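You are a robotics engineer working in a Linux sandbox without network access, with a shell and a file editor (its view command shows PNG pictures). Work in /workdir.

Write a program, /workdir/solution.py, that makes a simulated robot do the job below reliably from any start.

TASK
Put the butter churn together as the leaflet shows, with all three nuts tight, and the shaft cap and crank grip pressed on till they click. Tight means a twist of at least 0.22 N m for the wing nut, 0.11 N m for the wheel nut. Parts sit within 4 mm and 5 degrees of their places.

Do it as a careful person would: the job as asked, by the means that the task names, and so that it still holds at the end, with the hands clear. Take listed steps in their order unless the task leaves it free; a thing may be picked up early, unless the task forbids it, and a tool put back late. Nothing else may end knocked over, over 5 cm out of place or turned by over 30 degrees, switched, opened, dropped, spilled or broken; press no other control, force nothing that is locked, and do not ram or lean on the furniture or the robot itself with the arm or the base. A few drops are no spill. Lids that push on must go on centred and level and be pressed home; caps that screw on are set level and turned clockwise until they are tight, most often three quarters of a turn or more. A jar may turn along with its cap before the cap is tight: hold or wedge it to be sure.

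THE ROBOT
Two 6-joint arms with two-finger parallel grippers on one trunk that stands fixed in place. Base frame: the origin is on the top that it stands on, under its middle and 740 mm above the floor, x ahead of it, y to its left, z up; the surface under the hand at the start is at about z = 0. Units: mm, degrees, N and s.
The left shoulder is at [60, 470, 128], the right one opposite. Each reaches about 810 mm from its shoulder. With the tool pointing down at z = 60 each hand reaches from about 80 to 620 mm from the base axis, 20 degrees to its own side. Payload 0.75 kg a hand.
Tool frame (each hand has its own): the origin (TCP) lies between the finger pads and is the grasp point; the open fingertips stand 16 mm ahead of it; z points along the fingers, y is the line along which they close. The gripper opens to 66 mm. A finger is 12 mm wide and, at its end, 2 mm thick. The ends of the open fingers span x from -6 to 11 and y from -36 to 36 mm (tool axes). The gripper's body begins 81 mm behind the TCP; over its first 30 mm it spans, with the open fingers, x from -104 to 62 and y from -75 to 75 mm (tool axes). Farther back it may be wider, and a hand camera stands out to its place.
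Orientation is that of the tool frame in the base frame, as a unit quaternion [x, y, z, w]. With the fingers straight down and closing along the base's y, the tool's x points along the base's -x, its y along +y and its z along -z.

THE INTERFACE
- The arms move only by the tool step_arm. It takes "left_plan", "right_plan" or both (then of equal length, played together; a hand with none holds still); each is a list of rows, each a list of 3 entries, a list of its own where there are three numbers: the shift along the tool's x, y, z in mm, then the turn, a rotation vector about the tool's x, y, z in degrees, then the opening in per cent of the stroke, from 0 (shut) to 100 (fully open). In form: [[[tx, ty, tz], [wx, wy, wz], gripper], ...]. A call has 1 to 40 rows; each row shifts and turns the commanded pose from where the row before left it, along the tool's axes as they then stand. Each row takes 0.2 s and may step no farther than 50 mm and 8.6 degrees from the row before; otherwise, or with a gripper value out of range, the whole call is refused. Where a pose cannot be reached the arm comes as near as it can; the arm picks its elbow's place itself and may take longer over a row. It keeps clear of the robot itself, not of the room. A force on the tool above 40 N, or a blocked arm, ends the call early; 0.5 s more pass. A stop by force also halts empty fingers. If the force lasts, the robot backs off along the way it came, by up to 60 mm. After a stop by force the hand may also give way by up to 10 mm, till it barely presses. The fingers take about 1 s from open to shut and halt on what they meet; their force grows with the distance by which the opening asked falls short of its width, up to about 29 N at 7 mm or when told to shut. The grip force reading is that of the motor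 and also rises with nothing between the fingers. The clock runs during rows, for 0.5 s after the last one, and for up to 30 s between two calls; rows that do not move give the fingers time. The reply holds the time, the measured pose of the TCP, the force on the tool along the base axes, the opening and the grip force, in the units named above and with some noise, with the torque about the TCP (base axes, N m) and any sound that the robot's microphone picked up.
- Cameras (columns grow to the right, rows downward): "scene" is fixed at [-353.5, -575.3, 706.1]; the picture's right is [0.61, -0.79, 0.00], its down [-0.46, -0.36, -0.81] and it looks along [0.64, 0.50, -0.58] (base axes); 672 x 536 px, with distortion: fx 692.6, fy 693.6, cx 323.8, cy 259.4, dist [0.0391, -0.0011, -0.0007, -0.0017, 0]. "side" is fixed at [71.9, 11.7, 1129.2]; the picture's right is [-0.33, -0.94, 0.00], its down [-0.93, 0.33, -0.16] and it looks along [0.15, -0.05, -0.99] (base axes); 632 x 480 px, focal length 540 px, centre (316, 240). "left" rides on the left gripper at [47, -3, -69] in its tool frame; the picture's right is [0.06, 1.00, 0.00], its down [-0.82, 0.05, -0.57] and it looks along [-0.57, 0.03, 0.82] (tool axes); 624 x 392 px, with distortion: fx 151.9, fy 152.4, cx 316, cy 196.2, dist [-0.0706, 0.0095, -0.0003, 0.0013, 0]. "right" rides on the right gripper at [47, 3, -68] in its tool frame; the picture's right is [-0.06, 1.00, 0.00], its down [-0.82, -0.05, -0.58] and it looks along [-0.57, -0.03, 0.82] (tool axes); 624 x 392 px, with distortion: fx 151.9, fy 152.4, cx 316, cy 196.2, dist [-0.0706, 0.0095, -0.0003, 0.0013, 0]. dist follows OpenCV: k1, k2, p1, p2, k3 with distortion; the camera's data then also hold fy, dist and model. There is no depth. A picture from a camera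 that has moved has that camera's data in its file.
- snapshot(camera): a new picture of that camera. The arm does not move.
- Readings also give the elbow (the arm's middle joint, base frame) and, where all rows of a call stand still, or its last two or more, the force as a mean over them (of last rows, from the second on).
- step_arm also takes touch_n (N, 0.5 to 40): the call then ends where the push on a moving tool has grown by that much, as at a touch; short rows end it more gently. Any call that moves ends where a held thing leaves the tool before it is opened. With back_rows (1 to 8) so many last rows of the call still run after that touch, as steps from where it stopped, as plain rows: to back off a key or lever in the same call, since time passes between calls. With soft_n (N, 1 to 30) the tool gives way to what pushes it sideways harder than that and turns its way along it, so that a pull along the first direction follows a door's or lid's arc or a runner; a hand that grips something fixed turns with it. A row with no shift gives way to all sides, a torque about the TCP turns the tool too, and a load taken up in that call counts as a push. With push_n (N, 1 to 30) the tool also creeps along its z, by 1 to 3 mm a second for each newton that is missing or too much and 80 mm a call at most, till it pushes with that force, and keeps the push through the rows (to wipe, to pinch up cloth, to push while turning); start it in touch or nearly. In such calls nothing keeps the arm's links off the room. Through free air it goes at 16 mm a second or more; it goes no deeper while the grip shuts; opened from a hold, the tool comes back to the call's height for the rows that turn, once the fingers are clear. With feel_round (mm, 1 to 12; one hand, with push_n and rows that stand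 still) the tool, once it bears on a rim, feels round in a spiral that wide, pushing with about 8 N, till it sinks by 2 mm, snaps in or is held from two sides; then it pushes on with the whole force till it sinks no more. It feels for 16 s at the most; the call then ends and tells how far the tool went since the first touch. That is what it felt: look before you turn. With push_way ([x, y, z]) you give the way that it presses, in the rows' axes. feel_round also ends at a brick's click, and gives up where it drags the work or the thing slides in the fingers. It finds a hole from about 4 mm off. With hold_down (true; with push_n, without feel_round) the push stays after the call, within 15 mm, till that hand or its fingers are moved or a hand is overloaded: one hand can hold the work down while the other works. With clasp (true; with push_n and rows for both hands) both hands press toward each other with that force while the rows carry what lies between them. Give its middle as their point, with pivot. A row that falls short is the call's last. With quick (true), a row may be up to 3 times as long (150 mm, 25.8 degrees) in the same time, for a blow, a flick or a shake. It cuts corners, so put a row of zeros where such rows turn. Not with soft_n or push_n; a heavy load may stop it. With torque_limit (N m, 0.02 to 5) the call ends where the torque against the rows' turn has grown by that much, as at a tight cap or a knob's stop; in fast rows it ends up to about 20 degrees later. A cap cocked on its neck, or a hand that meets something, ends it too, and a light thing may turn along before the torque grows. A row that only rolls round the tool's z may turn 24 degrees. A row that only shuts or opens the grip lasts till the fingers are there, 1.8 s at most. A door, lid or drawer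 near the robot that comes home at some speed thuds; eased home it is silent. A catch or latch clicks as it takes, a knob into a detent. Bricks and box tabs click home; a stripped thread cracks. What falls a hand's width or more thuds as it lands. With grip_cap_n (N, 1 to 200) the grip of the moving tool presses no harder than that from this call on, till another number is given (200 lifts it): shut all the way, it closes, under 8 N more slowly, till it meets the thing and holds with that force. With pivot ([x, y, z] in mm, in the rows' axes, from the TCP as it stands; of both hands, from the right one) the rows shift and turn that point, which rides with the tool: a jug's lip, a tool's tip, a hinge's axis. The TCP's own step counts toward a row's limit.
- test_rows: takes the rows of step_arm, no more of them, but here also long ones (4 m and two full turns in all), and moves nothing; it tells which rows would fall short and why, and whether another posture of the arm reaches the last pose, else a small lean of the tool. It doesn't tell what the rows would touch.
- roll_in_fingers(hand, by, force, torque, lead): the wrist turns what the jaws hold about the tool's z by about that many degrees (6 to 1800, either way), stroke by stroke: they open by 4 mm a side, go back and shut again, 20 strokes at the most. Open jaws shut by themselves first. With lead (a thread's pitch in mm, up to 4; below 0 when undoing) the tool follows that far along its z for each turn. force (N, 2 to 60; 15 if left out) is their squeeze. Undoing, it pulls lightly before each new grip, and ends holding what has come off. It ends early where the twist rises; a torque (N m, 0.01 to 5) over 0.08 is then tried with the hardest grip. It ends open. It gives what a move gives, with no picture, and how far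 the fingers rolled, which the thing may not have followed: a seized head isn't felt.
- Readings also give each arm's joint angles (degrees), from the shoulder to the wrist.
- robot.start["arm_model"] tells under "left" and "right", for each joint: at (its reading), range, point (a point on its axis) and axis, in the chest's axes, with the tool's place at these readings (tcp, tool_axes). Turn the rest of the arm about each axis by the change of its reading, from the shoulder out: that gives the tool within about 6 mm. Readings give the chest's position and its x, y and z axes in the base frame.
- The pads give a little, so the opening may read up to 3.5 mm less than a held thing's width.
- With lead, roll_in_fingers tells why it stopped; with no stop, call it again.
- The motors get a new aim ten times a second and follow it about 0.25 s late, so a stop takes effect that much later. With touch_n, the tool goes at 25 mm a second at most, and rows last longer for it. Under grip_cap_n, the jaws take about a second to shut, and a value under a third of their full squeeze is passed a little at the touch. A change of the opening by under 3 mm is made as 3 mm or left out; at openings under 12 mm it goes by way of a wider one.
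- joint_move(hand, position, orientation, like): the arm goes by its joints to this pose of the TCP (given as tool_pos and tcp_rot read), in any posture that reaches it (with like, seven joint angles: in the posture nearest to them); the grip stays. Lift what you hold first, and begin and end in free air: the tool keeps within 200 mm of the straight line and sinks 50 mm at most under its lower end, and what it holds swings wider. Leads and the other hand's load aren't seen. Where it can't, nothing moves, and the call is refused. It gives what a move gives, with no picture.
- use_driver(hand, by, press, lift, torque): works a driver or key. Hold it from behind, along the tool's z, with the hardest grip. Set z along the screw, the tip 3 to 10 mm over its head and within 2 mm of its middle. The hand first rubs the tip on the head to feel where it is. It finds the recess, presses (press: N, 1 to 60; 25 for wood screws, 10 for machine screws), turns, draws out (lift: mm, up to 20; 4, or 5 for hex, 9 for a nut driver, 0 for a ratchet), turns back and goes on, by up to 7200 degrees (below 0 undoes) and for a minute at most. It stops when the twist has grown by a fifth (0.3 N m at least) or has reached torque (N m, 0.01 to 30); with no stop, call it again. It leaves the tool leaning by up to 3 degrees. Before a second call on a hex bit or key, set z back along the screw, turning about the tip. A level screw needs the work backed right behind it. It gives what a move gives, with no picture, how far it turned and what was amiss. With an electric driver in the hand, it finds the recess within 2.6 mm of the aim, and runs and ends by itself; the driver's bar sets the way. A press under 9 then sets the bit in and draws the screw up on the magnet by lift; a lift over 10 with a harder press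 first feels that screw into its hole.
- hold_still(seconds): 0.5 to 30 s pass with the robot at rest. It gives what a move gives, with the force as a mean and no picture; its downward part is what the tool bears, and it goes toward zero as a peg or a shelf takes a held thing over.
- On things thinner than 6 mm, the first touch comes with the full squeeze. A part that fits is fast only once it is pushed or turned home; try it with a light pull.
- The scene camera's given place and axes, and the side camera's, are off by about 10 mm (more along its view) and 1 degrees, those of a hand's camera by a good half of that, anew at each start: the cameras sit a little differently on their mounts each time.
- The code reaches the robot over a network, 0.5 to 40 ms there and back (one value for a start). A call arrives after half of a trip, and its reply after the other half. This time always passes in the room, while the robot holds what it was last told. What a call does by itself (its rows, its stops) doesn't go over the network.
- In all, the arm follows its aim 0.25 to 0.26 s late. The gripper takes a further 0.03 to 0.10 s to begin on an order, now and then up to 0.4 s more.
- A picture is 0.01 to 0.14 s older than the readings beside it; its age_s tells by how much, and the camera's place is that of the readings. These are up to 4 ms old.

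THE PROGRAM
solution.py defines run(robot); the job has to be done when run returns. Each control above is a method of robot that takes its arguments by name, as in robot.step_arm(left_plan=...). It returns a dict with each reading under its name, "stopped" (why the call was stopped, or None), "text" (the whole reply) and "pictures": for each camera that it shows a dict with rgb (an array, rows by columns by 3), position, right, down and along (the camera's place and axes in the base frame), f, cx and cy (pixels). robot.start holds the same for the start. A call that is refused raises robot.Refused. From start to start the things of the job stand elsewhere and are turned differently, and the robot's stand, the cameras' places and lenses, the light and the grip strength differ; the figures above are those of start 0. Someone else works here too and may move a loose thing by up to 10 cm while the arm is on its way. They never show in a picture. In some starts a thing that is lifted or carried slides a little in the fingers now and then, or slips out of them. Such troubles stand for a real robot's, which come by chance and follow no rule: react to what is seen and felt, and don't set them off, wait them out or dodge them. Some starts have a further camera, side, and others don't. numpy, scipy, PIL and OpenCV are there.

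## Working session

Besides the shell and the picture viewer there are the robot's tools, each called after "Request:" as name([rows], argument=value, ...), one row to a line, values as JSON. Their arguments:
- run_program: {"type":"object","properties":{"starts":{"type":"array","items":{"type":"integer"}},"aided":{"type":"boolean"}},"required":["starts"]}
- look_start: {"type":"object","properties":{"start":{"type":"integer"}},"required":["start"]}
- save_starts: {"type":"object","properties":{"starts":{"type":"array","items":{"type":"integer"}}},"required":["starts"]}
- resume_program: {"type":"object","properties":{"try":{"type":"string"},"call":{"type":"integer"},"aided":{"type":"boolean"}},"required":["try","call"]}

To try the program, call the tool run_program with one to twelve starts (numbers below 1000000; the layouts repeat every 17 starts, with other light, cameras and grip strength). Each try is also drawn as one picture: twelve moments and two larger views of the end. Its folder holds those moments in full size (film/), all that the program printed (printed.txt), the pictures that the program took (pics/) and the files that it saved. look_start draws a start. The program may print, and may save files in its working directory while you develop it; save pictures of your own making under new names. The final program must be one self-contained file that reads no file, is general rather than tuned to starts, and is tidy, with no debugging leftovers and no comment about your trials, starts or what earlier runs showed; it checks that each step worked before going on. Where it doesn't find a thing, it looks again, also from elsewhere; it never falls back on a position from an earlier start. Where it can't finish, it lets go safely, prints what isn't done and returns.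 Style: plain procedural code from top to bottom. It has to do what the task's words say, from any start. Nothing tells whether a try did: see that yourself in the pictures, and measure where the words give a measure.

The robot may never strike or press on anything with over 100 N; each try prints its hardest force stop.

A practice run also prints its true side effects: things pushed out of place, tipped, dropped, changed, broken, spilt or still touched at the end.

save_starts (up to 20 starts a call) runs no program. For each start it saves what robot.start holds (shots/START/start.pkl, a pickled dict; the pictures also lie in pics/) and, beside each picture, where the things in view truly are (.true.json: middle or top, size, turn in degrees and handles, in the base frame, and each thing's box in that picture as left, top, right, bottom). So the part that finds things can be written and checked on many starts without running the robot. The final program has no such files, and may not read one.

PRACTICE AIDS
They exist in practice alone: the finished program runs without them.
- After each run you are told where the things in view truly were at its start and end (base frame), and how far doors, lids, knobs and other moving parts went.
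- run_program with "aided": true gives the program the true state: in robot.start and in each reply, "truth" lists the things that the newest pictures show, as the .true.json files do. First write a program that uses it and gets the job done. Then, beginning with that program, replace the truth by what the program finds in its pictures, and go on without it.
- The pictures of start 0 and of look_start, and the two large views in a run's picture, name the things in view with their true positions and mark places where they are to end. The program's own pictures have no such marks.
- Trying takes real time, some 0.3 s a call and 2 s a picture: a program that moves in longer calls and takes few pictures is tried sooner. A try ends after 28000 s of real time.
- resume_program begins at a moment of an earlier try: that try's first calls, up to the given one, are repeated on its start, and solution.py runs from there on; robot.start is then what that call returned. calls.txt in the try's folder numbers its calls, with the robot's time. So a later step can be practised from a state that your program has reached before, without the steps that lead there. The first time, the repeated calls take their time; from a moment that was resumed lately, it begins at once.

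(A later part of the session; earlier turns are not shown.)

```bash
cd /workdir; cat src/c_motion.py src/d_shapes.py src/e_fit.py
```

```text
# ---------------------------------------------------------------- keeping clear

def rod(a, b, radius, spacing=None):
    """Balls (x, y, z, radius) along a line."""
    a, b = np.array(a, float), np.array(b, float)
    steps = int(norm(b - a) / (spacing or max(radius, 6))) + 2
    return np.c_[np.linspace(a, b, steps), np.full(steps, radius)]


def hoop(radius, z, thickness, centre=(0, 0)):
    """Balls round a level circle."""
    a = np.linspace(0, 2 * np.pi, int(2 * np.pi * radius / max(1.3 * thickness, 7)) + 3)[:-1]
    return np.c_[centre[0] + radius * np.cos(a), centre[1] + radius * np.sin(a), 0 * a + z, 0 * a + thickness]


def moved(balls, p, axes):
    return np.c_[balls[:, :3] @ axes.T + p, balls[:, 3]]


TRUNK = np.vstack([rod((-10, 0, 60), (-175, 0, 570), 34), hoop(30, 20, 28, (-10, 0)), hoop(20, 65, 28, (-10, 0))])


def arm_balls(arm):
    elbow = arm.shoulder + forward(arm.q)[2]
    wrist = arm.p - WRIST * arm.axes[:, 2]
    hand = np.vstack([rod((-70, 0, -115), (25, 0, -105), 50), rod((0, -45, -95), (0, 45, -95), 42),
                      rod((0, -30, 0), (0, 30, 0), 20), rod((0, -35, -45), (0, 35, -45), 32)])
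    return np.vstack([rod(arm.shoulder, elbow, 50), rod(elbow, wrist, 45), rod(wrist, wrist + 90 * arm.axes[:, 2], 45),
                      moved(hand, arm.p, arm.axes)])


def fixtures():
    balls = [TRUNK, world.leaflet_balls]
    for arm in world.arms:
        foot = arm.shoulder[:2]
        balls += [hoop(85, -5, 25, foot), hoop(40, 45, 40, foot), rod((*foot, 80), (*foot, 140), 60)]
    return np.vstack(balls)


def things(but=None):
    """The fixtures and all parts that lie about or are fitted, as balls."""
    skipped = [getattr(but, "stands_for", but)] + [arm.held for arm in world.arms]
    return np.vstack([fixtures()] + [moved(part.shape.balls, part.p, part.axes) for part in world.parts
                                     if part.found and not any(part is other for other in skipped)])


def obstacles(arm):
    """Everything that this arm must not touch, as balls."""
    return np.vstack([things()] + [arm_balls(other) for other in world.arms if other is not arm])


def box_gap(points, low, high):
    d = np.maximum(np.array(low) - points, points - np.array(high))
    return norm(np.maximum(d, 0)) + np.minimum(d.max(1), 0)


def line_gap(points, a, b):
    t = np.clip((points - a) @ (b - a) / ((b - a) @ (b - a)), 0, 1)
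    return norm(points - a - t[:, None] * (b - a))


def hand_gap(local, opening):
    """Distance of points, given in tool axes, from the hand."""
    x, y, z = local.T
    back = np.clip(16 - z, 0, 97)
    sides = np.c_[(abs(x - PAD) - 5 - 0.25 * back), np.maximum(opening / 2 - abs(y), 0.92 * (abs(y) - opening / 2 - 3 - 0.42 * back)),
                  np.maximum(z - 16, -81 - z)]
    fingers = norm(np.maximum(sides, 0)) + np.minimum(sides.max(1), 0)
    return np.minimum.reduce([fingers, box_gap(local, (-35, -75, -115), (35, 75, -81)),
                              box_gap(local, (-106, -40, -160), (35, 40, -81)),
                              box_gap(local, (30, -16, -110), (66, 16, -52)),
                              box_gap(local, (-45, -45, -235), (45, 45, -110))])


def clearance(arm, q, balls, opening=None, load=None):
    """The least distance of arm, hand and load (balls in tool axes) from the obstacles; of the hand's body from the table."""
    p, axes = true_pose(arm, q)
    elbow, wrist = arm.shoulder + forward(q)[2], p - WRIST * axes[:, 2]
    tall = balls[(balls[:, 2] > 150) & (norm(balls[:, :2] - arm.shoulder[:2]) > 100)]
    links = np.minimum(line_gap(tall[:, :3], arm.shoulder, elbow) - 50, line_gap(tall[:, :3], elbow, wrist) - 42) - tall[:, 3]
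    near = balls[norm(balls[:, :3] - (p + wrist) / 2) < 300]
    local = (near[:, :3] - p) @ axes
    corners = np.array([[35, 75, -81], [35, -75, -81], [-35, 75, -81], [-35, -75, -81], [-106, 40, -81], [-106, -40, -81],
                        [66, 16, -52], [66, -16, -52]])
    gaps = [links, hand_gap(local, arm.grip if opening is None else opening) - near[:, 3], corners @ axes[2] + p[2]]
    if load is not None:
        gaps.append((norm(local[:, None] - load[:, :3]) - near[:, 3:] - load[:, 3]).ravel())
    return np.concatenate(gaps).min()


def within_reach(arm, p, axes, stretch=596):
    q = joints_for(arm, p, axes)
    return (230 < norm(p - WRIST * axes[:, 2] - arm.shoulder) < stretch
            and (q > JOINT_LOW).all() and (q < JOINT_HIGH).all())


def load_balls(arm):
    return None if arm.held is None else moved(arm.held.shape.balls, arm.held.in_hand, arm.held.in_hand_axes)


# ---------------------------------------------------------------- moving

STIFFNESS = np.array([43, 265, 227, 10, 37, 10.4]) * DEG
SLACK = np.array([0.25, 0.45, 0.45, 0.25, 0.2, 0.3])


def sag(q):
    """How far the joints hang from their aims under the arm's weight."""
    p, axes, elbow = forward(q)
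    out = polar(1, q[0])
    return np.array([0, 0.0019 * (p - 100 * axes[:, 2]) @ out, 0.0016 * (p - 100 * axes[:, 2] - elbow) @ out, 0, 0, 0])


def percent(opening):
    return float(np.clip(opening / 0.66, 0, 100))


def rows_through(arm, aims, step=40.0):
    """Rows that take the arm's aim through these joint angles."""
    rows, last = [], arm.aim
    p0, axes0, _ = forward(last)
    for aim in aims:
        p1, axes1, _ = forward(aim)
        count = max(norm(p1 - p0) / step, norm(rot_vector(axes0.T @ axes1)) / 7.5, abs(aim - last).max() / 9)
        count = max(int(np.ceil(count * 1.1 - 0.1)), 1)
        for q in np.linspace(last, aim, count + 1)[1:]:
            p1, axes1, _ = forward(q)
            rows.append([(axes0.T @ (p1 - p0)).tolist(), rot_vector(axes0.T @ axes1).tolist(), percent(arm.grip)])
            p0, axes0 = p1, axes1
        last = aim
    return rows


def drive(arm, aims, step=40.0, still=0, **options):
    """Takes the arm's aim through these joint angles; gives the reason if it was stopped."""
    rows = rows_through(arm, aims, step) + [[[0, 0, 0], [0, 0, 0], percent(arm.grip)]] * still
    for first in range(0, len(rows), 40):
        take_readings(world.robot.step_arm(**{arm.name + "_plan": rows[first:first + 40]}, **options))
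        if world.reply["stopped"]:
            arm.aim = arm.q.copy()
            return world.reply["stopped"]
    if len(aims):
        arm.aim = np.array(aims[-1])
    return None


def reset_aim(arm):
    """Makes the arm's aim known again, where it stands in free air."""
    aim = arm.q - sag(arm.q)
    p, axes, _ = forward(aim)
    take_readings(world.robot.joint_move(hand=arm.name, position=(p + arm.shoulder).tolist(),
                                         orientation=Rotation.from_matrix(axes).as_quat().tolist(),
                                         like=world.reply[arm.name + "_joint angles"]))
    arm.aim = aim


def set_fingers(arm, opening, **options):
    arm.grip = opening
    return drive(arm, [], still=2, **options)


def line_of(arm, p0, axes0, p1, axes1, spacing=15.0):
    """Joint angles along a straight line of the tool."""
    turn = rot_vector(axes0.T @ axes1)
    count = int(max(norm(p1 - p0) / spacing, norm(turn) / 7)) + 1
    return [joints_for(arm, p0 + t * (p1 - p0), axes0 @ rot(t * turn)) for t in np.linspace(0, 1, count + 1)[1:]]


def follow(arm, path, step=40.0, still=1, **options):
    """Moves the arm through these joint angles, with its sag and its joints' friction allowed for."""
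    aims, last = [], arm.q
    for q in path:
        aims.append(q - sag(q) + SLACK * np.clip((q - last) / 0.15, -1, 1))
        last = q
    return drive(arm, aims, step, still, **options)


def raised(arm, q, z):
    """The way from a pose straight up to height z, drawn in toward the shoulder where the reach ends."""
    p, axes = true_pose(arm, q)
    path = []
    for level in np.linspace(p[2], z, int(max(z - p[2], 0) / 35) + 2)[1:] if z > p[2] + 1 else ():
        wrist = at_height(p, level) - WRIST * axes[:, 2] - arm.shoulder
        room = np.sqrt(max(592 ** 2 - wrist[2] ** 2, 1))
        path.append(joints_for(arm, at_height(p, level) - polar(max(norm(wrist[:2]) - room, 0), bearing(wrist)), axes))
    return path


def route(arm, start, goal, margin=14):
    """The lowest clear way between two sets of joint angles, or None."""
    balls, load = obstacles(arm), load_balls(arm)
    ends = [(true_pose(arm, q)[0], clearance(arm, q, balls, load=load)) for q in (start, goal)]
    lowest = min(p[2] for p, _ in ends)

    def clear(q):
        p, axes = true_pose(arm, q)
        need = min([margin] + [min(gap - 2.5 + 0.3 * norm(p - end), max(gap, 0) - 2.5 + 0.1 * norm(p - end))
                               for end, gap in ends])
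        bottom = p[2] - 22 if load is None else min(p[2] - 22, (load[:, :3] @ axes[2] - load[:, 3]).min() + p[2])
        return (clearance(arm, q, balls, load=load) > need and (q > JOINT_LOW - 4).all() and (q < JOINT_HIGH + 4).all()
                and (bottom > 18 or min(norm((p - end)[:2]) for end, _ in ends) < 8))

    for drawn_in in (False, True):
        for z in (0, *np.arange(lowest + 30, 400, 35)):
            corners = [start] + raised(arm, start, z)
            down = raised(arm, goal, z)[::-1] + [goal]
            if drawn_in:
                tucked = inverse(polar(270, 0, max(z, 200) - arm.shoulder[2]), facing(0))
                corners += [np.r_[corners[-1][0], tucked[1:5], corners[-1][5]], np.r_[down[0][0], tucked[1:5], down[0][5]]]
            corners += down
            path = []
            for a, b in zip(corners, corners[1:]):
                count = int(max(norm(forward(a)[0] - forward(b)[0]) / 34, abs(a - b).max() / 6)) + 1
                path += list(np.linspace(a, b, count + 1)[1:])
            if all(clear(q) for q in path[::2]) and all(clear(q) for q in path[1::2]):
                return path
    return None


def travel(arm, p, axes):
    """Goes to a pose round the obstacles."""
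    goal = joints_for(arm, p, axes)
    path = route(arm, arm.q, goal) or route(arm, arm.q, goal, margin=7)
    if path is None:
        raise Trouble("no clear way for the %s arm" % arm.name)
    stopped = follow(arm, path, 45)
    if stopped:
        raise Trouble(stopped)


# ---------------------------------------------------------------- the parts' shapes

def circle(radius, at=(0, 0)):
    a = np.linspace(0, 2 * np.pi, 97)[:-1]
    return np.c_[np.cos(a), np.sin(a)] * radius + at


def rounded(length, width, corner=0.0):
    """Outline of a rectangle with round corners."""
    quarter = circle(corner)[:25:4] + [length / 2 - corner, width / 2 - corner]
    return np.vstack([quarter, quarter[::-1] * [-1, 1], -quarter, quarter[::-1] * [1, -1]])


def repeated(piece, count):
    """Outline made of a piece that repeats round the middle."""
    return np.vstack([np.array(piece) @ rot_z(360 * k / count)[:2, :2].T for k in range(count)])


def filled(outlines, cell):
    """A raster of the area within some outlines, with the origin in its middle."""
    half = int(max(abs(o).max() for o in outlines) / cell) + 3
    raster = np.zeros((2 * half + 1, 2 * half + 1), np.uint8)
    for outline in outlines:
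        cv2.fillPoly(raster, [np.round((outline[:, ::-1] / cell + half) * 16).astype(np.int32)], 1, shift=4)
    return raster, half


def joined(*outlines):
    raster, half = filled(outlines, 0.1)
    contour = cv2.findContours(raster, cv2.RETR_EXTERNAL, cv2.CHAIN_APPROX_NONE)[0][0]
    return (cv2.approxPolyDP(contour, 1.2, True)[:, 0, ::-1] - half) * 0.1


def slab(outline, low, high, hole=False, axes=np.eye(3), rims=(True, True)):
    """An outline drawn out between two heights."""
    raster, half = filled([outline], 0.25)
    depth = cv2.distanceTransform(raster, cv2.DIST_L2, 3) - cv2.distanceTransform(1 - raster, cv2.DIST_L2, 3)
    return Record(outline=outline, low=low, high=high, hole=hole, axes=axes, rims=rims, depth=depth * 0.25, half=half,
                  profile=None)


def turned(profile, at=(0, 0), hole=False, rims=(True, True)):
    """A round piece, from its radius at rising heights."""
    profile = np.array(profile, float)
    return Record(profile=profile, at=np.array(at, float), low=profile[0, 0], high=profile[-1, 0], hole=hole,
                  axes=np.eye(3), rims=rims)


def disc(radius, low, high, at=(0, 0), hole=False, rims=(True, True)):
    return turned([(low, radius), (high, radius)], at, hole, rims)


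def depth_in(piece, points):
    """How far points lie inside a piece; negative outside."""
    local = points @ piece.axes
    if piece.profile is None:
        index = np.clip(np.round(local[:, :2] / 0.25).astype(int) + piece.half, 0, 2 * piece.half)
        across = piece.depth[index[:, 0], index[:, 1]]
    else:
        across = np.interp(local[:, 2], *piece.profile.T) - norm(local[:, :2] - piece.at)
    return across if piece.hole else np.minimum(across, np.minimum(local[:, 2] - piece.low, piece.high - local[:, 2]))


def inside(shape, points):
    solid = np.zeros(len(points), bool)
    near = np.flatnonzero((norm(points[:, :2]) < shape.radius) & (points[:, 2] > 0) & (points[:, 2] < shape.height))
    points = points[near]
    for piece in shape.pieces:
        if piece.hole:
            solid[near] &= ~((depth_in(piece, points) > -0.4) & (points[:, 2] >= piece.low) & (points[:, 2] <= piece.high))
        else:
            solid[near] |= depth_in(piece, points) > 0.4
    return solid


def along_outline(outline, spacing):
    """Evenly spaced points of an outline, with its direction there."""
    closed = np.vstack([outline, outline[:1]])
    run = np.r_[0, np.cumsum(norm(np.diff(closed, axis=0)))]
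    marks = np.arange(0.4, run[-1] - 0.3, spacing)
    ahead, behind = (np.c_[np.interp(marks + d, run, closed[:, 0]), np.interp(marks + d, run, closed[:, 1])] for d in (0.3, -0.3))
    return (ahead + behind) / 2, (ahead - behind) / norm(ahead - behind)[:, None]


def make_shape(pieces, spacing, period=0, clear=False):
    """A part's edges (point, direction), round flanks (axis point, radius, slope) and balls. period: its symmetry."""
    edges, flanks, balls = [np.zeros((0, 6))], [np.zeros((0, 5))], []
    for piece in pieces:
        round_piece = piece.profile is not None
        rims = [circle(r, piece.at) for r in piece.profile[[0, -1], 1]] if round_piece else [piece.outline] * 2
        for outline, z, shown in zip(rims, (piece.low, piece.high), piece.rims):
            xy, way = along_outline(outline, min(spacing, np.ptp(outline) / 6))
            if shown:
                edges.append(np.c_[np.c_[xy, np.full(len(xy), z)] @ piece.axes.T, np.c_[way, 0 * way[:, 0]] @ piece.axes.T])
        if piece.hole:
            continue
        levels = np.arange(piece.low + 1, piece.high - 0.9, spacing)
        if round_piece:
            radii = [np.interp(levels + d, *piece.profile.T) for d in (0, 0.5, -0.5)]
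            flanks.append(np.c_[np.tile(piece.at, (len(levels), 1)), levels, radii[0], radii[1] - radii[2]])
        elif len(piece.outline) == 4:
            edges += [np.c_[np.tile(corner, (len(levels), 1)), levels, np.tile(UP, (len(levels), 1))] for corner in piece.outline]
        widest = max(rims, key=np.ptp)
        if np.ptp(widest, axis=0).max() < 16:
            balls.append(rod((*widest.mean(0), piece.low + 2), (*widest.mean(0), piece.high - 2), np.ptp(widest[:, 0]) / 2))
        else:
            xy = along_outline(widest, 7)[0]
            for z in np.arange(piece.high - 1, piece.low, -14):
                balls.append(np.c_[np.c_[xy, np.full(len(xy), z)] @ piece.axes.T, np.full(len(xy), 1.5)])
    edges, balls = np.vstack(edges), np.vstack(balls)
    return Record(pieces=[] if clear else pieces, edges=edges, flanks=np.vstack(flanks), balls=balls, period=period,
                  radius=norm(balls[:, :2]).max() + 4, height=max((p.high for p in pieces if p.axes[2, 2] > 0.9)) + 10)


def square(side):
    return repeated([(side / 2, side / 2)], 4)


def gear(teeth, root, tip, root_width, middle_width, tip_width):
    flank = np.array([(root, root_width / 2), (0.45 * root + 0.55 * tip, middle_width / 2), (tip, tip_width / 2)])
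    return repeated(np.vstack([flank * [1, -1], flank[::-1]]), teeth)


STUD, AXLE, CORK_HOLE, CRANK = 72.0, 50.0, -33.0, 29.0
TOP, BOTTOM, NEITHER = (False, True), (True, False), (False, False)


def make_shapes():
    ends = ((STUD, 0), (-STUD, 0))
    wing = np.array([(7.5, 3), (15.7, 6.2), (18, 15.5), (17.2, 18.2), (14, 19.8), (10.5, 19.4), (6.5, 11)])
    return {
        "base": make_shape([slab(rounded(190, 130, 14), 0, 10), disc(59, 10, 15.5, rims=TOP), disc(55, 10, 15.5, hole=True, rims=TOP)]
                           + [piece for at in ends for piece in (
                               disc(7, 10, 13, at, rims=TOP), disc(3.7, 13, 148, at, rims=TOP))], 5, 180),
        "jar": make_shape([disc(52, 0, 112), disc(49, 4, 112, hole=True, rims=TOP), disc(11, 4, 31.5, rims=TOP),
                           disc(6.6, 30, 31.5, hole=True, rims=TOP)], 5, clear=True),
        "holder": make_shape([disc(22, 0, 26)], 3),
        "shaft": make_shape([disc(3.5, 0, 25, rims=BOTTOM), disc(9, 25, 29), slab(square(8), 29, 94, rims=NEITHER),
                             disc(3.5, 96, 136, rims=NEITHER), slab(square(5), 136, 151, rims=NEITHER),
                             disc(2, 152, 158, rims=TOP)], 2, 90),
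        "paddle": make_shape([slab(repeated([(10.8, -3), (40.8, -3), (40.8, 3), (10.8, 3), (10.8, 10.8)], 4), 0, 30),
                              slab(square(8.7), 0, 30, hole=True, rims=TOP)], 3, 90),
        "seal": make_shape([disc(48, 0, 11, rims=BOTTOM), disc(55, 11, 14), disc(43.4, 0, 14, hole=True)], 4),
        "lid": make_shape([slab(joined(circle(58.3), rounded(172, 30, 8), circle(15, (0, AXLE))), 0, 14), disc(12, 14, 26),
                           disc(3.7, 14, 47, (0, AXLE)), disc(2.7, 47, 55, (0, AXLE), rims=TOP), disc(3.9, 0, 26, hole=True, rims=TOP),
                           disc(9.6, 0, 14, (0, CORK_HOLE), True, TOP)] + [disc(4.6, 0, 14, at, True, TOP) for at in ends], 4, 360),
        "wing nut": make_shape([disc(7.8, 0, 11.3), slab(wing, -2, 2, axes=rot_x(90)), slab(wing * [-1, 1], -2, 2, axes=rot_x(90)),
                                disc(4.4, 0, 11.3, hole=True)], 1.2, 180),
        "cork": make_shape([turned([(0, 8.2), (2, 9.2), (11, 9.2)], rims=BOTTOM), disc(12.9, 11, 25.3)], 1.5),
        "pinion": make_shape([slab(gear(10, 9, 13.8, 3.8, 3, 1.5) @ rot_z(18)[:2, :2].T, 0, 9.7), disc(8, 9.7, 16, rims=TOP),
                              slab(square(5.9), 0, 16, hole=True, rims=TOP)], 1.2, 180),
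        "cap": make_shape([turned([(0, 8), (12.5, 8), (14.2, 7.2)])], 1.2),
        "spacer": make_shape([disc(9.4, 0, 12), disc(4.4, 0, 12, hole=True)], 1.2),
        "wheel": make_shape([slab(gear(32, 35.5, 40.3, 5, 3.4, 1.4) @ rot_z(5.625)[:2, :2].T, 0, 10, rims=TOP), disc(11, 10, 19),
                             disc(7, 10, 12, (CRANK, 0), rims=TOP), disc(2.8, 12, 27, (CRANK, 0), rims=TOP),
                             disc(3.9, 0, 19, hole=True, rims=TOP)], 2, 360),
        "wheel nut": make_shape([disc(7.8, 0, 11, rims=BOTTOM), slab(repeated([polar(12.2, 0)[:2], polar(11, 22.5)[:2]], 8), 11, 21.5)], 1.2, 45),
        "grip": make_shape([turned([(0, 7.5), (24, 7.5), (29, 8.5), (36, 10.2), (42, 10.3), (45.5, 9.5), (47.5, 7.5), (48, 5)], rims=BOTTOM),
                            disc(3.5, 0, 15, hole=True, rims=BOTTOM)], 1.5),
    }


# ---------------------------------------------------------------- fitting shapes to the edges in pictures

RAY_STEPS = np.r_[0.8, 1.6, 2.5, 4:30:2, 30:130:5]
ON_TABLE = np.array([1, 1, 0, 0, 0, 1.0])


def edge_maps(view):
    """The products of the picture's colour slopes, in units of its noise."""
    if not hasattr(view, "slopes"):
        image = blur(np.sqrt(view.rgb.astype(np.float32) + 3), 0.8)
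        grey = image.mean(2, keepdims=True)
        image = grey + 1.6 * (image - grey)
        du, dv = cv2.Scharr(image, cv2.CV_32F, 1, 0), cv2.Scharr(image, cv2.CV_32F, 0, 1)
        slopes = np.dstack([(du * du).sum(2), (du * dv).sum(2), (dv * dv).sum(2)])
        noise = np.percentile(slopes[..., 0] + slopes[..., 2], 35)
        view.slopes = slopes / np.float32(max(noise, 3.0))
    return view.slopes


def unseen(view, points, solids):
    """Which points are off the picture, or behind the fingers or some solids (shape, place, axes)."""
    pixels = project(view, points)
    hidden = (pixels < 3).any(1) | (pixels > np.array(view.rgb.shape[1::-1]) - 4).any(1)
    way = view.eye - points
    length = norm(way)[:, None]
    marks = (points[:, None] + (way / length)[:, None] * np.minimum(RAY_STEPS, length)[..., None]).reshape(-1, 3)
    for shape, p, axes in solids:
        hidden |= inside(shape, (marks - p) @ axes).reshape(len(points), -1).any(1)
    x, y, z = np.moveaxis((view.eye - (way / length)[:, None] * np.minimum(np.arange(16, 110, 3), length)[..., None] - view.p) @ view.axes, 2, 0)
    back, out = 16 - z, abs(y) - view.opening / 2
    return hidden | ((back > -1.5) & (abs(x - PAD) < 6.5 + 0.25 * back) & (out > -0.7) & (out < 4.5 + 0.27 * back)).any(1)


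def seen_edges(view, shape, p, axes, others=()):
    """Points and directions, in the part's axes, of the edges that this view should show."""
    eye = (view.eye - p) @ axes
    points, ways = [shape.edges[:, :3]], [shape.edges[:, 3:]]
    middle, radius, slope = shape.flanks[:, :3], shape.flanks[:, 3], shape.flanks[:, 4]
    to_eye = eye - middle
    cosine = (radius + slope * to_eye[:, 2]) / np.maximum(norm(to_eye[:, :2]), 1e-6)
    shows = abs(cosine) < 0.9
    for side in (1, -1):
        a = np.arctan2(to_eye[shows, 1], to_eye[shows, 0]) + side * np.arccos(cosine[shows])
        out = np.c_[np.cos(a), np.sin(a), 0 * a]
        points.append(middle[shows] + out * radius[shows, None])
        ways.append(UP + out * slope[shows, None])
    points, ways = np.vstack(points), np.vstack(ways)
    solids = [(shape, p, axes)] + [(part.shape, part.p, part.axes) for part in others]
    shown = ~unseen(view, points @ axes.T + p, solids)
    return points[shown], ways[shown]


def edge_tracks(views, shape, p, axes, others, pivot, basis):
    """For each view: pixels and normals of the edges, and how the pixels move with the part's six freedoms."""
    tracks = []
    for view in views:
        points, ways = seen_edges(view, shape, p, axes, others)
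        points, ways = points @ axes.T + p, ways @ axes.T
        pixels = project(view, points)
        tangent = project(view, points + 0.1 * ways) - pixels
        scale = 0.1 * view.matrix[0, 0] / norm(points - view.eye)
        long = norm(tangent) > 0.3 * scale
        points, pixels, tangent = points[long], pixels[long], tangent[long] / norm(tangent[long])[:, None]
        shifts = [0.1 * b for b in basis.T] + [np.cross(0.1 * DEG * b, points - pivot) for b in basis.T]
        motion = np.stack([project(view, points + s) - pixels for s in shifts], 2) / 0.1
        if len(points):
            tracks.append((edge_maps(view), pixels, tangent[:, ::-1] * [1, -1], motion))
    return tracks


def across_edges(slopes, pixels, normals):
    """Squared slope across and along the edges, at pixels (..., edge, 2)."""
    s = sample(slopes, pixels)
    u, v = normals.T
    across = s[..., 0] * u * u + 2 * s[..., 1] * u * v + s[..., 2] * v * v
    return np.maximum(across, 0), np.maximum(s[..., 0] + s[..., 2] - across, 0)


def edge_support(tracks, steps):
    """How well the pictures bear out the edges, from 0 to about 1, after each of these steps."""
    total, count = 0, 0
    for slopes, pixels, normals, motion in tracks:
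        some = np.s_[::max(len(pixels) * len(steps) // 400000, 1)]
        shifted = pixels[some] + np.einsum("nuk,hk->hnu", motion[some], steps)
        across, along = across_edges(slopes, shifted, normals[some])
        support = (across - along) / (across + along + 6) * (0.6 + 0.4 * across / (across + 150))
        total, count = total + support.mean(1) * len(pixels), count + len(pixels)
    return total / max(count, 1) + np.zeros(len(steps))


def edge_misfits(tracks, reach):
    """Distance to the picture's edge along each normal, its weight, and how it changes with the six freedoms."""
    offsets = np.arange(-reach - 1, reach + 1.1, 0.5)
    misfits, weights, changes = [], [], []
    for slopes, pixels, normals, motion in tracks:
        across, along = across_edges(slopes, pixels + offsets[:, None, None] * normals, normals)
        strength = np.sqrt(across)
        peaks = (strength[2:-2] >= strength[1:-3]) & (strength[2:-2] > strength[3:-1]) & (across[2:-2] > along[2:-2])
        merit = peaks * np.sqrt(strength[2:-2]) * np.exp(-0.5 * (offsets[2:-2, None] / (0.6 * reach)) ** 2)
        best, each = merit.argmax(0) + 2, np.arange(len(pixels))
        three = [strength[best + d, each] for d in (-2, 0, 2)]
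        misfits.append(offsets[best] + np.clip(peak_offset(three), -0.5, 0.5))
        weights.append((merit.max(0) > 0) * three[1] ** 2 / (three[1] ** 2 + 12))
        changes.append(np.einsum("nu,nuk->nk", normals, motion))
    return np.concatenate(misfits), np.concatenate(weights), np.vstack(changes)


def fit(views, shape, p, axes, spread, others=(), pivot=None, basis=np.eye(3), search=True):
    """Fits a shape to the views, starting from a pose that is known to within spread (3 mm, 3 degrees along basis).

    Gives place, axes and the edges' support."""
    spread, total = np.array(spread, float), np.zeros(6)
    pivot = p if pivot is None else pivot
    free = spread > 0
    dice = np.random.default_rng(0)
    for stage in ((1.0, 0.25) if search else ()) + (None,) * 5:
        tracks = edge_tracks(views, shape, p, axes, others, pivot, basis)
        if sum(len(track[1]) for track in tracks) < 12:
            return p, axes, 0.0
        if stage:
            steps = dice.uniform(-1.5, 1.5, (1500, 6)) * spread * stage
            for shrink in (0.25, 0.1, 0):
                merit = edge_support(tracks, steps) - 0.01 * (((total + steps)[:, free] / spread[free]) ** 2).sum(1)
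                best = steps[np.argsort(-merit)[:10]]
                steps = np.vstack([best, np.repeat(best, 30, 0) + dice.normal(0, shrink * stage, (300, 6)) * spread])
            step = best[0]
        else:
            misfit, weight, change = edge_misfits(tracks, 2)
            step = np.zeros(6)
            for _ in range(3):
                w = weight / (1 + ((misfit - change @ step) / 0.5) ** 2) / 1.5 ** 2
                a = change[:, free]
                step[free] = np.linalg.solve(a.T @ (a * w[:, None]) + np.diag(spread[free] ** -2),
                                             a.T @ (w * misfit) - total[free] / spread[free] ** 2)
        total += step
        turn = rot(basis @ step[3:])
        p, axes, pivot = pivot + turn @ (p - pivot) + basis @ step[:3], turn @ axes, pivot + basis @ step[:3]
    return p, axes, float(edge_support(tracks, step[None])[0])
```

```bash
cd /workdir; cat src/f_hands.py src/g_handle.py src/h_seat.py
```

```text
# ---------------------------------------------------------------- fine moves

SWINGING = np.array([1, 0, 0, 1, 0, 1], bool)


def jacobian(q):
    """Shift (mm) and turn (degrees) of the tool for each degree of each joint."""
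    p, axes, _ = forward(q)
    moves = [forward(q + 0.01 * unit) for unit in np.eye(6)]
    return np.array([np.r_[p1 - p, rot_vector(axes1 @ axes.T)] for p1, axes1, _ in moves]).T / 0.01


def settle(arm, p, axes, tolerance=0.5, point=np.zeros(3), back=10 * UP, tries=6):
    """Comes to a pose again and again along the same way, till a point of the tool is in place within tolerance.

    Each joint then rests on the same side of its friction, and stays there when the tool goes on along that way."""
    goal = joints_for(arm, p, axes)
    retreat = np.where(SWINGING, 0, joints_for(arm, p + back, axes) - goal)
    swing = np.where(SWINGING, 0.9, 0)
    if norm(goal - arm.settled[0]) > 25:
        arm.settled = goal, -sag(goal) - SLACK * np.sign(retreat + swing)
    lead = arm.settled[1]
    for _ in range(tries):
        aim = goal + lead
        drive(arm, [aim + retreat + swing, aim + retreat + swing, aim + retreat, aim + retreat / 2, aim], 6)
        lead = lead + 0.8 * (goal - arm.q)
        miss = arm.p + arm.axes @ point - p - axes @ point
        along = miss @ back / norm(back)
        if norm(miss) ** 2 - along ** 2 < tolerance ** 2 and abs(along) < 1 + 2 * tolerance:
            break
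    arm.settled = goal, lead
    arm.aim_slack = np.where(SWINGING, arm.q - arm.aim, 0)
    return miss


def shift(arm, by, turn=(0, 0, 0), about=None, step=4.0, still=0, **options):
    """Moves the aim by so much, leaving its lead on the arm as it is; the turn is in base axes, about a point."""
    about = arm.p if about is None else about
    count = int(max(norm(by) / 12, norm(turn) / 7)) + 1
    aims = []
    for t in np.linspace(0, 1, count + 1)[1:]:
        swung = rot(t * np.array(turn, float))
        aims.append(arm.aim - arm.q + joints_for(arm, about + t * np.array(by) + swung @ (arm.p - about), swung @ arm.axes))
    return drive(arm, aims, step, still, **options)


def move_to(arm, p, axes=None, step=20.0):
    """Goes along a straight line."""
    return follow(arm, line_of(arm, arm.p, arm.axes, p, arm.axes if axes is None else axes), step)


def strain(arm, force, at):
    """How far the joints' aims must lead for the tool to push with a force at a point."""
    return jacobian(arm.q).T @ np.r_[force * 1e-3, np.cross(at - arm.p, force) * 1e-3 * DEG] / DEG / STIFFNESS


# ---------------------------------------------------------------- looking closely

def view_poses(arm, target, toward, distance):
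    """Tool poses from which the camera sees the target from that direction, the handiest first."""
    eye, poses = target + distance * toward, []
    out = bearing(target - arm.shoulder)
    for yaw in range(-150, 151, 30):
        for pitch in (0, 20, 40, 60):
            axes = facing(out + yaw, 0)
            axes = rot_z(out) @ rot_y(-pitch) @ rot_z(-out) @ axes
            x, y, z = -toward @ axes @ arm.mount_axes
            p = eye - axes @ (arm.mount + arm.errors[14:17])
            if z > 0.6 and -0.8 < y / z < -0.1 and p[2] > 40 and within_reach(arm, p, axes, 590):
                q = joints_for(arm, p, axes)
                poses.append((abs(q - arm.q) @ [1, 1, 1, 0.5, 0.5, 0.3] + 150 * (1 - z) + 0.3 * abs(q[3]), p, axes))
    return [pose[1:] for pose in sorted(poses, key=lambda pose: pose[0])]


def look_from(arm, target, azimuths, elevations, distances):
    """A picture of the target from the first of these places that the arm can get to, or None."""
    balls, load = obstacles(arm), load_balls(arm)
    for distance in distances:
        for azimuth in azimuths:
            for elevation in elevations:
                toward = polar(np.cos(elevation * DEG), azimuth, np.sin(elevation * DEG))
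                for p, axes in view_poses(arm, target, toward, distance)[:5]:
                    q = joints_for(arm, p, axes)
                    path = clearance(arm, q, balls, load=load) > 16 and route(arm, arm.q, q)
                    if path and not follow(arm, path, 45):
                        return look(arm)
    return None


def park(arm):
    travel(arm, at_height(arm.shoulder + polar(250, 0), 260), facing(0))


# ---------------------------------------------------------------- taking parts and setting them down

# How each upright part is taken: radius and height of the point between the pads, the lowest level for the
# fingertips, the width there, and the bearings of the closing line.
ALL_ROUND = range(0, 180, 15)
GRIPS = {
    "jar": (50.5, 97, 82, 3, range(0, 360, 15)),
    "shaft": (0, 124, 110, 7, ALL_ROUND),
    "paddle": (27, 23, 15, 6, range(0, 360, 90)),
    "seal": (49.2, 12, 3, 11.6, range(0, 360, 15)),
    "lid": (0, 21, 16, 24, ALL_ROUND),
    "wing nut": (0, 9, 5, 15.6, [90]),
    "cork": (0, 19, 13, 26, ALL_ROUND),
    "pinion": (0, 6, 2.5, 26.5, [0]),
    "cap": (0, 8, 3, 16, ALL_ROUND),
    "spacer": (0, 7, 2.5, 19, ALL_ROUND),
    "wheel": (0, 15, 11.5, 22, ALL_ROUND),
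    "wheel nut": (0, 16, 9, 22.6, np.arange(22.5, 180, 45)),
    "grip": (0, 39, 28, 20.6, ALL_ROUND),
}
# For a part on its side: the height along its axis at which it is taken, and the width there.
LYING_GRIPS = {"wing nut": (15.5, 36), "grip": (15, 15)}


def upright(part):
    return part.axes[2, 2] > 0.9


def grasps(part, pitches, rolls=(0,)):
    """The ways to take a part: pose of the tool, the point between the pads and the part's width there."""
    if upright(part):
        radius, height, floor, width, bearings = GRIPS[part.name]
        own = bearing(part.axes[:, 0])
        spots = [(part.p + part.axes @ polar(radius, b, height), own + b + 90 * (part.name == "paddle")) for b in bearings]
        floor += part.p[2]
    else:
        height, width = LYING_GRIPS[part.name]
        spots, floor = [(part.p + height * part.axes[:, 2], bearing(part.axes[:, 2]) + 90)], 1.5
    for point, closing in spots:
        for yaw in (closing + 90, closing - 90):
            for pitch in pitches:
                for roll in rolls:
                    axes = facing(yaw, pitch) @ rot_x(roll)
                    tip = floor + 5 * abs(axes[2, 0]) + (width / 2 + 2) * abs(axes[2, 1])
                    beyond = max((point[2] - tip) / -axes[2, 2], 2.5)
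                    p = point + axes @ [-PAD, 0, beyond - 16]
                    yield Record(p=p, axes=axes, point=point, width=width, opening=width + 16, pitch=pitch, roll=roll,
                                 rise=max(part.p[2] + (part.shape.balls @ np.r_[part.axes[2], 1]).max() - tip, 0) + 16,
                                 in_hand=(part.p - p) @ axes, in_hand_axes=axes.T @ part.axes)


def strain_of_pose(arm, p, axes, rise, opening, balls, margin):
    """How awkward it is to come down to a pose from above; None if it cannot be done."""
    if not (within_reach(arm, p, axes, 598) and within_reach(arm, p + rise * UP, axes, 598)):
        return None
    q = joints_for(arm, p, axes)
    gap = min(clearance(arm, q, balls, opening), clearance(arm, joints_for(arm, p + rise * UP, axes), balls, opening))
    if gap < margin:
        return None
    stretch = norm(p - WRIST * axes[:, 2] - arm.shoulder)
    return 0.05 * abs(q[5]) + 0.1 * abs(q[3]) + 0.5 * max(stretch - 575, 0) + 1.5 * max(14 - gap, 0)


def pegs(part):
    """The balls of a part's axle or pin, which the hand must keep off."""
    balls = part.shape.balls
    return balls[(part.name in ("lid", "wheel")) & (balls[:, 2] > 15) & (norm(balls[:, :2]) > 20)]


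def ranked_grasps(arm, part, pitches, rolls=(0,)):
    balls, ranked = np.vstack([things(but=part), moved(pegs(part), part.p, part.axes)]), []
    for grasp in grasps(part, pitches, rolls):
        cost = strain_of_pose(arm, grasp.p, grasp.axes, grasp.rise, grasp.opening, balls, 3)
        if cost is not None:
            grasp.cost = cost + 0.6 * abs(abs(grasp.pitch) - min(np.abs(pitches))) + 2 * abs(grasp.roll)
            ranked.append(grasp)
    return sorted(ranked, key=lambda grasp: grasp.cost)


def holding_pose(hold, p, axes):
    """The tool's pose that puts a held part at this pose."""
    tool = axes @ hold.in_hand_axes.T
    return p - tool @ hold.in_hand, tool


def neighbours(part, within=130):
    return [other for other in world.parts if other is not part and other.found and norm((other.p - part.p)[:2]) < within]


def refit(part, views, spread=3.0, search=True):
    """Fits a part that rests on the table to some views; gives the support."""
    yaw = 2 * spread if part.shape.period or not upright(part) else 0
    pivot = part.p + part.axes[:, 2] * (part.shape.height - 10) / 2
    part.p, part.axes, support = fit(views, part.shape, part.p, part.axes, [spread, spread, 0, 0, 0, yaw], neighbours(part),
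                                     pivot, search=search)
    return support


def carry_along(arm):
    """Updates the held part's pose from the tool's."""
    part = arm.held
    part.p, part.axes = arm.p + arm.axes @ part.in_hand, arm.axes @ part.in_hand_axes


def take(arm, part, grasp):
    """Takes a part from the table with the grasp, as it lies now, and lifts it a little."""
    set_fingers(arm, grasp.opening)
    p, axes = holding_pose(grasp, part.p, part.axes)
    travel(arm, p + (grasp.rise + 10) * UP, axes)
    views = [look(arm)]
    refit(part, views)
    p, axes = holding_pose(grasp, part.p, part.axes)
    settle(arm, p + grasp.rise * UP, axes, 0.9, tries=3)
    shift(arm, p - arm.p, step=8)
    if abs(p[2] - arm.p[2]) > 1.2:
        shift(arm, (p[2] - arm.p[2]) * UP)
    note('at grasp', (arm.p - p) @ axes)
    part.support = refit(part, views + [look(arm)], 1.5)
    set_fingers(arm, 0)
    note('opening', arm.opening, world.reply[arm.name + '_grip_force'])
    arm.held = part
    part.in_hand, part.in_hand_axes = (part.p - arm.p) @ arm.axes, arm.axes.T @ part.axes
    part.pinch = (grasp.point - grasp.p) @ grasp.axes
    part.in_hand[1] = grasp.in_hand[1]
    move_to(arm, arm.p + 30 * UP, step=8)
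    measure_hold(arm, look(arm))


def measure_hold(arm, view, spread=(1.5, 1.5, 0.3, 1.5, 2, 3)):
    part = arm.held
    p, axes = view.p + view.axes @ part.in_hand, view.axes @ part.in_hand_axes
    spread = np.array(spread) * [1, 1, 1, 1, 1, part.shape.period > 0 or part.name in ("jar", "seal")]
    pinch = view.p + view.axes @ part.pinch
    fits = [fit([view], part.shape, p, axes, spread, (), pinch, view.axes)]
    if fits[0][2] < 0.85 * part.support:
        fits.append(fit([view], part.shape, p, axes, spread * [2, 1, 10, 2, 4, 4], (), pinch, view.axes))
    p, axes, support = fits[-1] if fits[-1][2] > fits[0][2] + 0.04 else fits[0]
    part.in_hand, part.in_hand_axes = (p - view.p) @ view.axes, view.axes.T @ axes
    carry_along(arm)
    return support


def relax(arm):
    """Takes the strain out of the arm where it stands."""
    drive(arm, [arm.q - sag(arm.q)], 4)


def let_go(arm, opening, rise):
    carry_along(arm)
    relax(arm)
    set_fingers(arm, opening)
    arm.held = None
    move_to(arm, arm.p + rise * UP, step=10)


def footprint(part):
    return moved(part.shape.balls, part.p, part.axes) * [1, 1, 0, 1]


def room_at(spots, but, keep_off):
    """The distance from each spot of the table to the nearest thing."""
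    balls = np.vstack([footprint(part) for part in world.parts if part.found and part is not but] + list(keep_off)
                      + [TRUNK[TRUNK[:, 2] < 120] + [0, 0, 0, 25], world.leaflet_balls + [0, 0, 0, 25]])
    return np.array([(norm(balls[:, :2] - spot[:2]) - balls[:, 3]).min() for spot in spots])


def set_down_poses(part, grasp, spot):
    """Poses of a held part on the table at a spot: upright, if it stands or is held so that it can be stood up."""
    axes = part.axes
    if not upright(part) and abs(grasp.pitch) > 35 and grasp.axes[:, 2] @ at_height(axes[:, 2], 0) < 0:
        way = np.cross(axes[:, 2], UP)
        axes = rot(way / norm(way) * min(np.arccos(axes[2, 2]) / DEG, abs(grasp.pitch) + 46)) @ axes
        spot = spot + 7.6 * norm(axes[:2, 2]) * UP
    else:
        spot = spot + part.p[2] * UP
    return [(spot, rot_z(yaw) @ axes) for yaw in range(0, 360, 20)]


def plan_shifting(part, suits, keep_off=()):
    """An arm, a grasp and a free spot to which a part can be brought so that it suits there."""
    spots = MAP[::8, ::8].reshape(-1, 3).astype(float)
    reaches = np.array([norm((spots - arm.shoulder)[:, :2]) for arm in world.arms])
    spots = spots[(reaches.min(0) > 240) & (reaches.min(0) < 540) & (sample(world.table, map_pixels(spots)) > 0.99)]
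    spare = room_at(spots, part, keep_off) - (part.shape.radius if upright(part) else part.shape.height - 10)
    order = np.argsort(0.15 * norm(spots - part.p) - np.minimum(spare, 55))
    spots = [spot for spot in spots[order][spare[order] > 14] if suits(spot, None)]
    pitches = (0, 15, -15, 30, -30) if upright(part) else (0, 20, -20, 39, -39)
    choices = [(grasp.cost, n, arm, grasp) for arm in world.arms
               for n, grasp in enumerate(ranked_grasps(arm, part, pitches, (0, 7, -7)))]
    choices.sort(key=lambda c: (not upright(set_down_part(part, *set_down_poses(part, c[3], spots[0])[0])), c[0]))
    balls, tried = things(but=part), {}
    for _, _, arm, grasp in choices:
        kind = arm.name, grasp.pitch, grasp.roll, round(grasp.in_hand_axes[0, 2])
        tried[kind] = tried.get(kind, 0) + 1
        if tried[kind] > 2:
            continue
        for spot in [spot for spot in spots if norm((spot - arm.shoulder)[:2]) < 585 + 3 * abs(grasp.pitch)][:25]:
            poses = [(strain_of_pose(arm, *holding_pose(grasp, p, axes), grasp.rise + 10, grasp.opening, balls, 4), n, p, axes)
                     for n, (p, axes) in enumerate(set_down_poses(part, grasp, spot))]
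            for _, _, p, axes in sorted(pose for pose in poses if pose[0] is not None)[:4]:
                if suits(spot, set_down_part(part, p, axes)):
                    return arm, grasp, p, axes
    return None


def set_down_part(part, p, axes):
    """The part as it will rest once it is let go at this pose."""
    if axes[2, 2] > 0.9:
        p, axes = at_height(p, 0), rot_z(bearing(axes[:, 0]))
    return Record(**{**vars(part), "p": p, "axes": axes, "stands_for": part})


def shift_part(part, arm, grasp, p, axes):
    take(arm, part, grasp)
    tool = holding_pose(grasp, p, axes)[1]
    tool_p = p - tool @ part.in_hand
    travel(arm, tool_p + 24 * UP, tool)
    settle(arm, tool_p + 14 * UP, tool, 2, tries=1)
    shift(arm, (tool_p[2] - arm.p[2] - 2) * UP)
    note('set down', arm.p - tool_p, arm.force)
    let_go(arm, grasp.opening, grasp.rise + 10)
    rest = set_down_part(part, p, axes)
    part.p, part.axes = at_height(part.p, rest.p[2]), rest.axes
    return refit(part, [look(arm)], 4)


def pull_base(arm, base, length):
    """Draws the base toward the arm's shoulder by its nearer stud."""
    stud = min((base.p + base.axes @ [side * STUD, 0, 85] for side in (1, -1)), key=lambda p: norm(p - arm.shoulder))
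    out = bearing(stud - arm.shoulder)
    pitch = next(a for a in range(0, 40, 5) if within_reach(arm, stud + 90 * UP, facing(out, a), 592))
    axes = facing(out, pitch)
    set_fingers(arm, 30)
    travel(arm, stud + 100 * UP, axes)
    settle(arm, stud + 90 * UP, axes, 1.5, tries=2)
    move_to(arm, stud)
    set_fingers(arm, 0)
    start = arm.p
    for _ in range(12):
        left = length - norm((arm.p - start)[:2])
        if left < 6:
            break
        shift(arm, polar(-min(left, 25), out) + (start[2] - arm.p[2]) * UP, step=5)
        note('pull', arm.p - start, arm.force, arm.aim - arm.q, truth('base'))
    relax(arm)
    set_fingers(arm, 30)
    base.p = base.p + at_height(arm.p - start, 0)
    move_to(arm, arm.p + 95 * UP)


# ---------------------------------------------------------------- putting a part in its place

def named(name):
    return next(part for part in world.parts if part.name == name)


def seat_poses(part, yaw):
    """The turns at which a part fits, when it fits at this yaw."""
    period = part.shape.period or 15
    return [rot_z(yaw + k * period) for k in range(int(360 / period))]


def plan_fitting(arm, part, p, yaw, rise, pitches=(0,)):
    """A grasp, and the part's axes in its place, that suit both ends of the way."""
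    balls, best = things(but=part), None
    for grasp in ranked_grasps(arm, part, pitches):
        if best and best[0] < grasp.cost + 2:
            break
        if part.name == "paddle" and grasp.in_hand[0] < 0:
            continue
        for axes in seat_poses(part, yaw):
            cost = strain_of_pose(arm, *holding_pose(grasp, p, axes), rise, grasp.opening, balls, 0.5)
            if cost is not None and (best is None or cost + grasp.cost < best[0]):
                best = cost + grasp.cost, grasp, axes
    return best and (best[0], arm, *best[1:])


def gauge(view, parts):
    """Shifts a view's camera so that parts of known pose line up in it."""
    tracks = [track for part in parts for track in edge_tracks([view], part.shape, part.p, part.axes,
                                                               neighbours(part), part.p, np.eye(3))]
    total = np.zeros(3)
    if tracks:
        for reach in (3, 2, 2):
            moved_tracks = [(s, pixels + motion[:, :, :3] @ total, n, motion) for s, pixels, n, motion in tracks]
            misfit, weight, change = edge_misfits(moved_tracks, reach)
            a, step = change[:, :3], np.zeros(3)
            for _ in range(3):
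                w = weight / (1 + ((misfit - a @ step) / 0.6) ** 2) / 1.5 ** 2
                step = np.linalg.solve(a.T @ (a * w[:, None]) + np.diag([0.5, 0.5, 8.0]), a.T @ (w * misfit) - total * [0.5, 0.5, 8.0])
            total += step
    return total


def put_on(arm, part, p, axes, entry, hosts, depth=None, tolerance=0.5):
    """Lowers the held part onto its place; entry is how far above the place it first meets something."""
    hover = (entry + 5) * UP
    travel(arm, *holding_pose(part, p + hover + 10 * UP, axes))
    for attempt in range(4):
        tool_p, tool = holding_pose(part, p + hover, axes)
        settle(arm, tool_p, tool, 1.5, part.in_hand, tries=2)
        view = look(arm)
        measure_hold(arm, view)
        slip = gauge(view, hosts)
        tool_p, tool = holding_pose(part, p + at_height(slip, 0) + hover, axes)
        miss = settle(arm, tool_p, tool, tolerance, part.in_hand)
        carry_along(arm)
        note('gauge', slip, 'miss', miss, 'part', part.p - p, truth(part.name))
        shift(arm, (p[2] + max(entry - 7, -3) - part.p[2]) * UP)
        carry_along(arm)
        note('entered', part.p - p, entry, arm.force)
        if part.p[2] - p[2] < max(entry - 3, 1.5):
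            break
        move_to(arm, arm.p + 12 * UP)
    else:
        raise Trouble("the %s does not go on" % part.name)
    shift(arm, (p[2] + (depth or -3) - part.p[2]) * UP, step=6)
    carry_along(arm)
    note('down', part.p - p, arm.force, truth(part.name))


def inspect(arm, part, at, spread, distance, elevations=(35, 50), count=3, pivot=None):
    """Looks at a point of a part from several sides and fits it."""
    target = part.p + part.axes @ at
    home = bearing(arm.shoulder - target)
    views = [look_from(arm, target, home + side + np.array([0, 20, -20]), elevations, [distance, 1.3 * distance])
             for side in ((-45, 45), (-70, 0, 70))[count - 2]]
    views = [view for view in views if view]
    part.p, part.axes, support = fit(views, part.shape, part.p, part.axes, spread, neighbours(part), pivot)
    return views, support


def fetch(part, p, yaw, rise, pitches):
    """Takes the part with the hand that can best put it at its place; brings it within reach first where need be."""
    for _ in range(3):
        plans = [plan for arm in world.arms for plan in [upright(part) and plan_fitting(arm, part, p, yaw, rise, pitches)] if plan]
        if plans:
            _, arm, grasp, axes = min(plans, key=lambda plan: plan[0])
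            note('fetch', part.name, arm.name, grasp.pitch)
            make_way(arm)
            take(arm, part, grasp)
            return arm, grasp, axes
        worker = min(world.arms, key=lambda arm: norm(arm.shoulder - p))

        def suits(spot, rest):
            if rest is None:
                return norm((spot - worker.shoulder)[:2]) < 560
            return not upright(rest) or plan_fitting(worker, rest, p, yaw, rise)

        plan = plan_shifting(part, suits)
        if not plan:
            break
        note('shift', part.name, plan[0].name, plan[1].pitch, plan[1].roll, plan[2])
        make_way(plan[0])
        shift_part(part, *plan)
    raise Trouble("the %s cannot be taken" % part.name)


def make_way(arm):
    for other in world.arms:
        if other is not arm and norm(other.p - other.shoulder - polar(250, 0, 130)) > 40:
            park(other)
```

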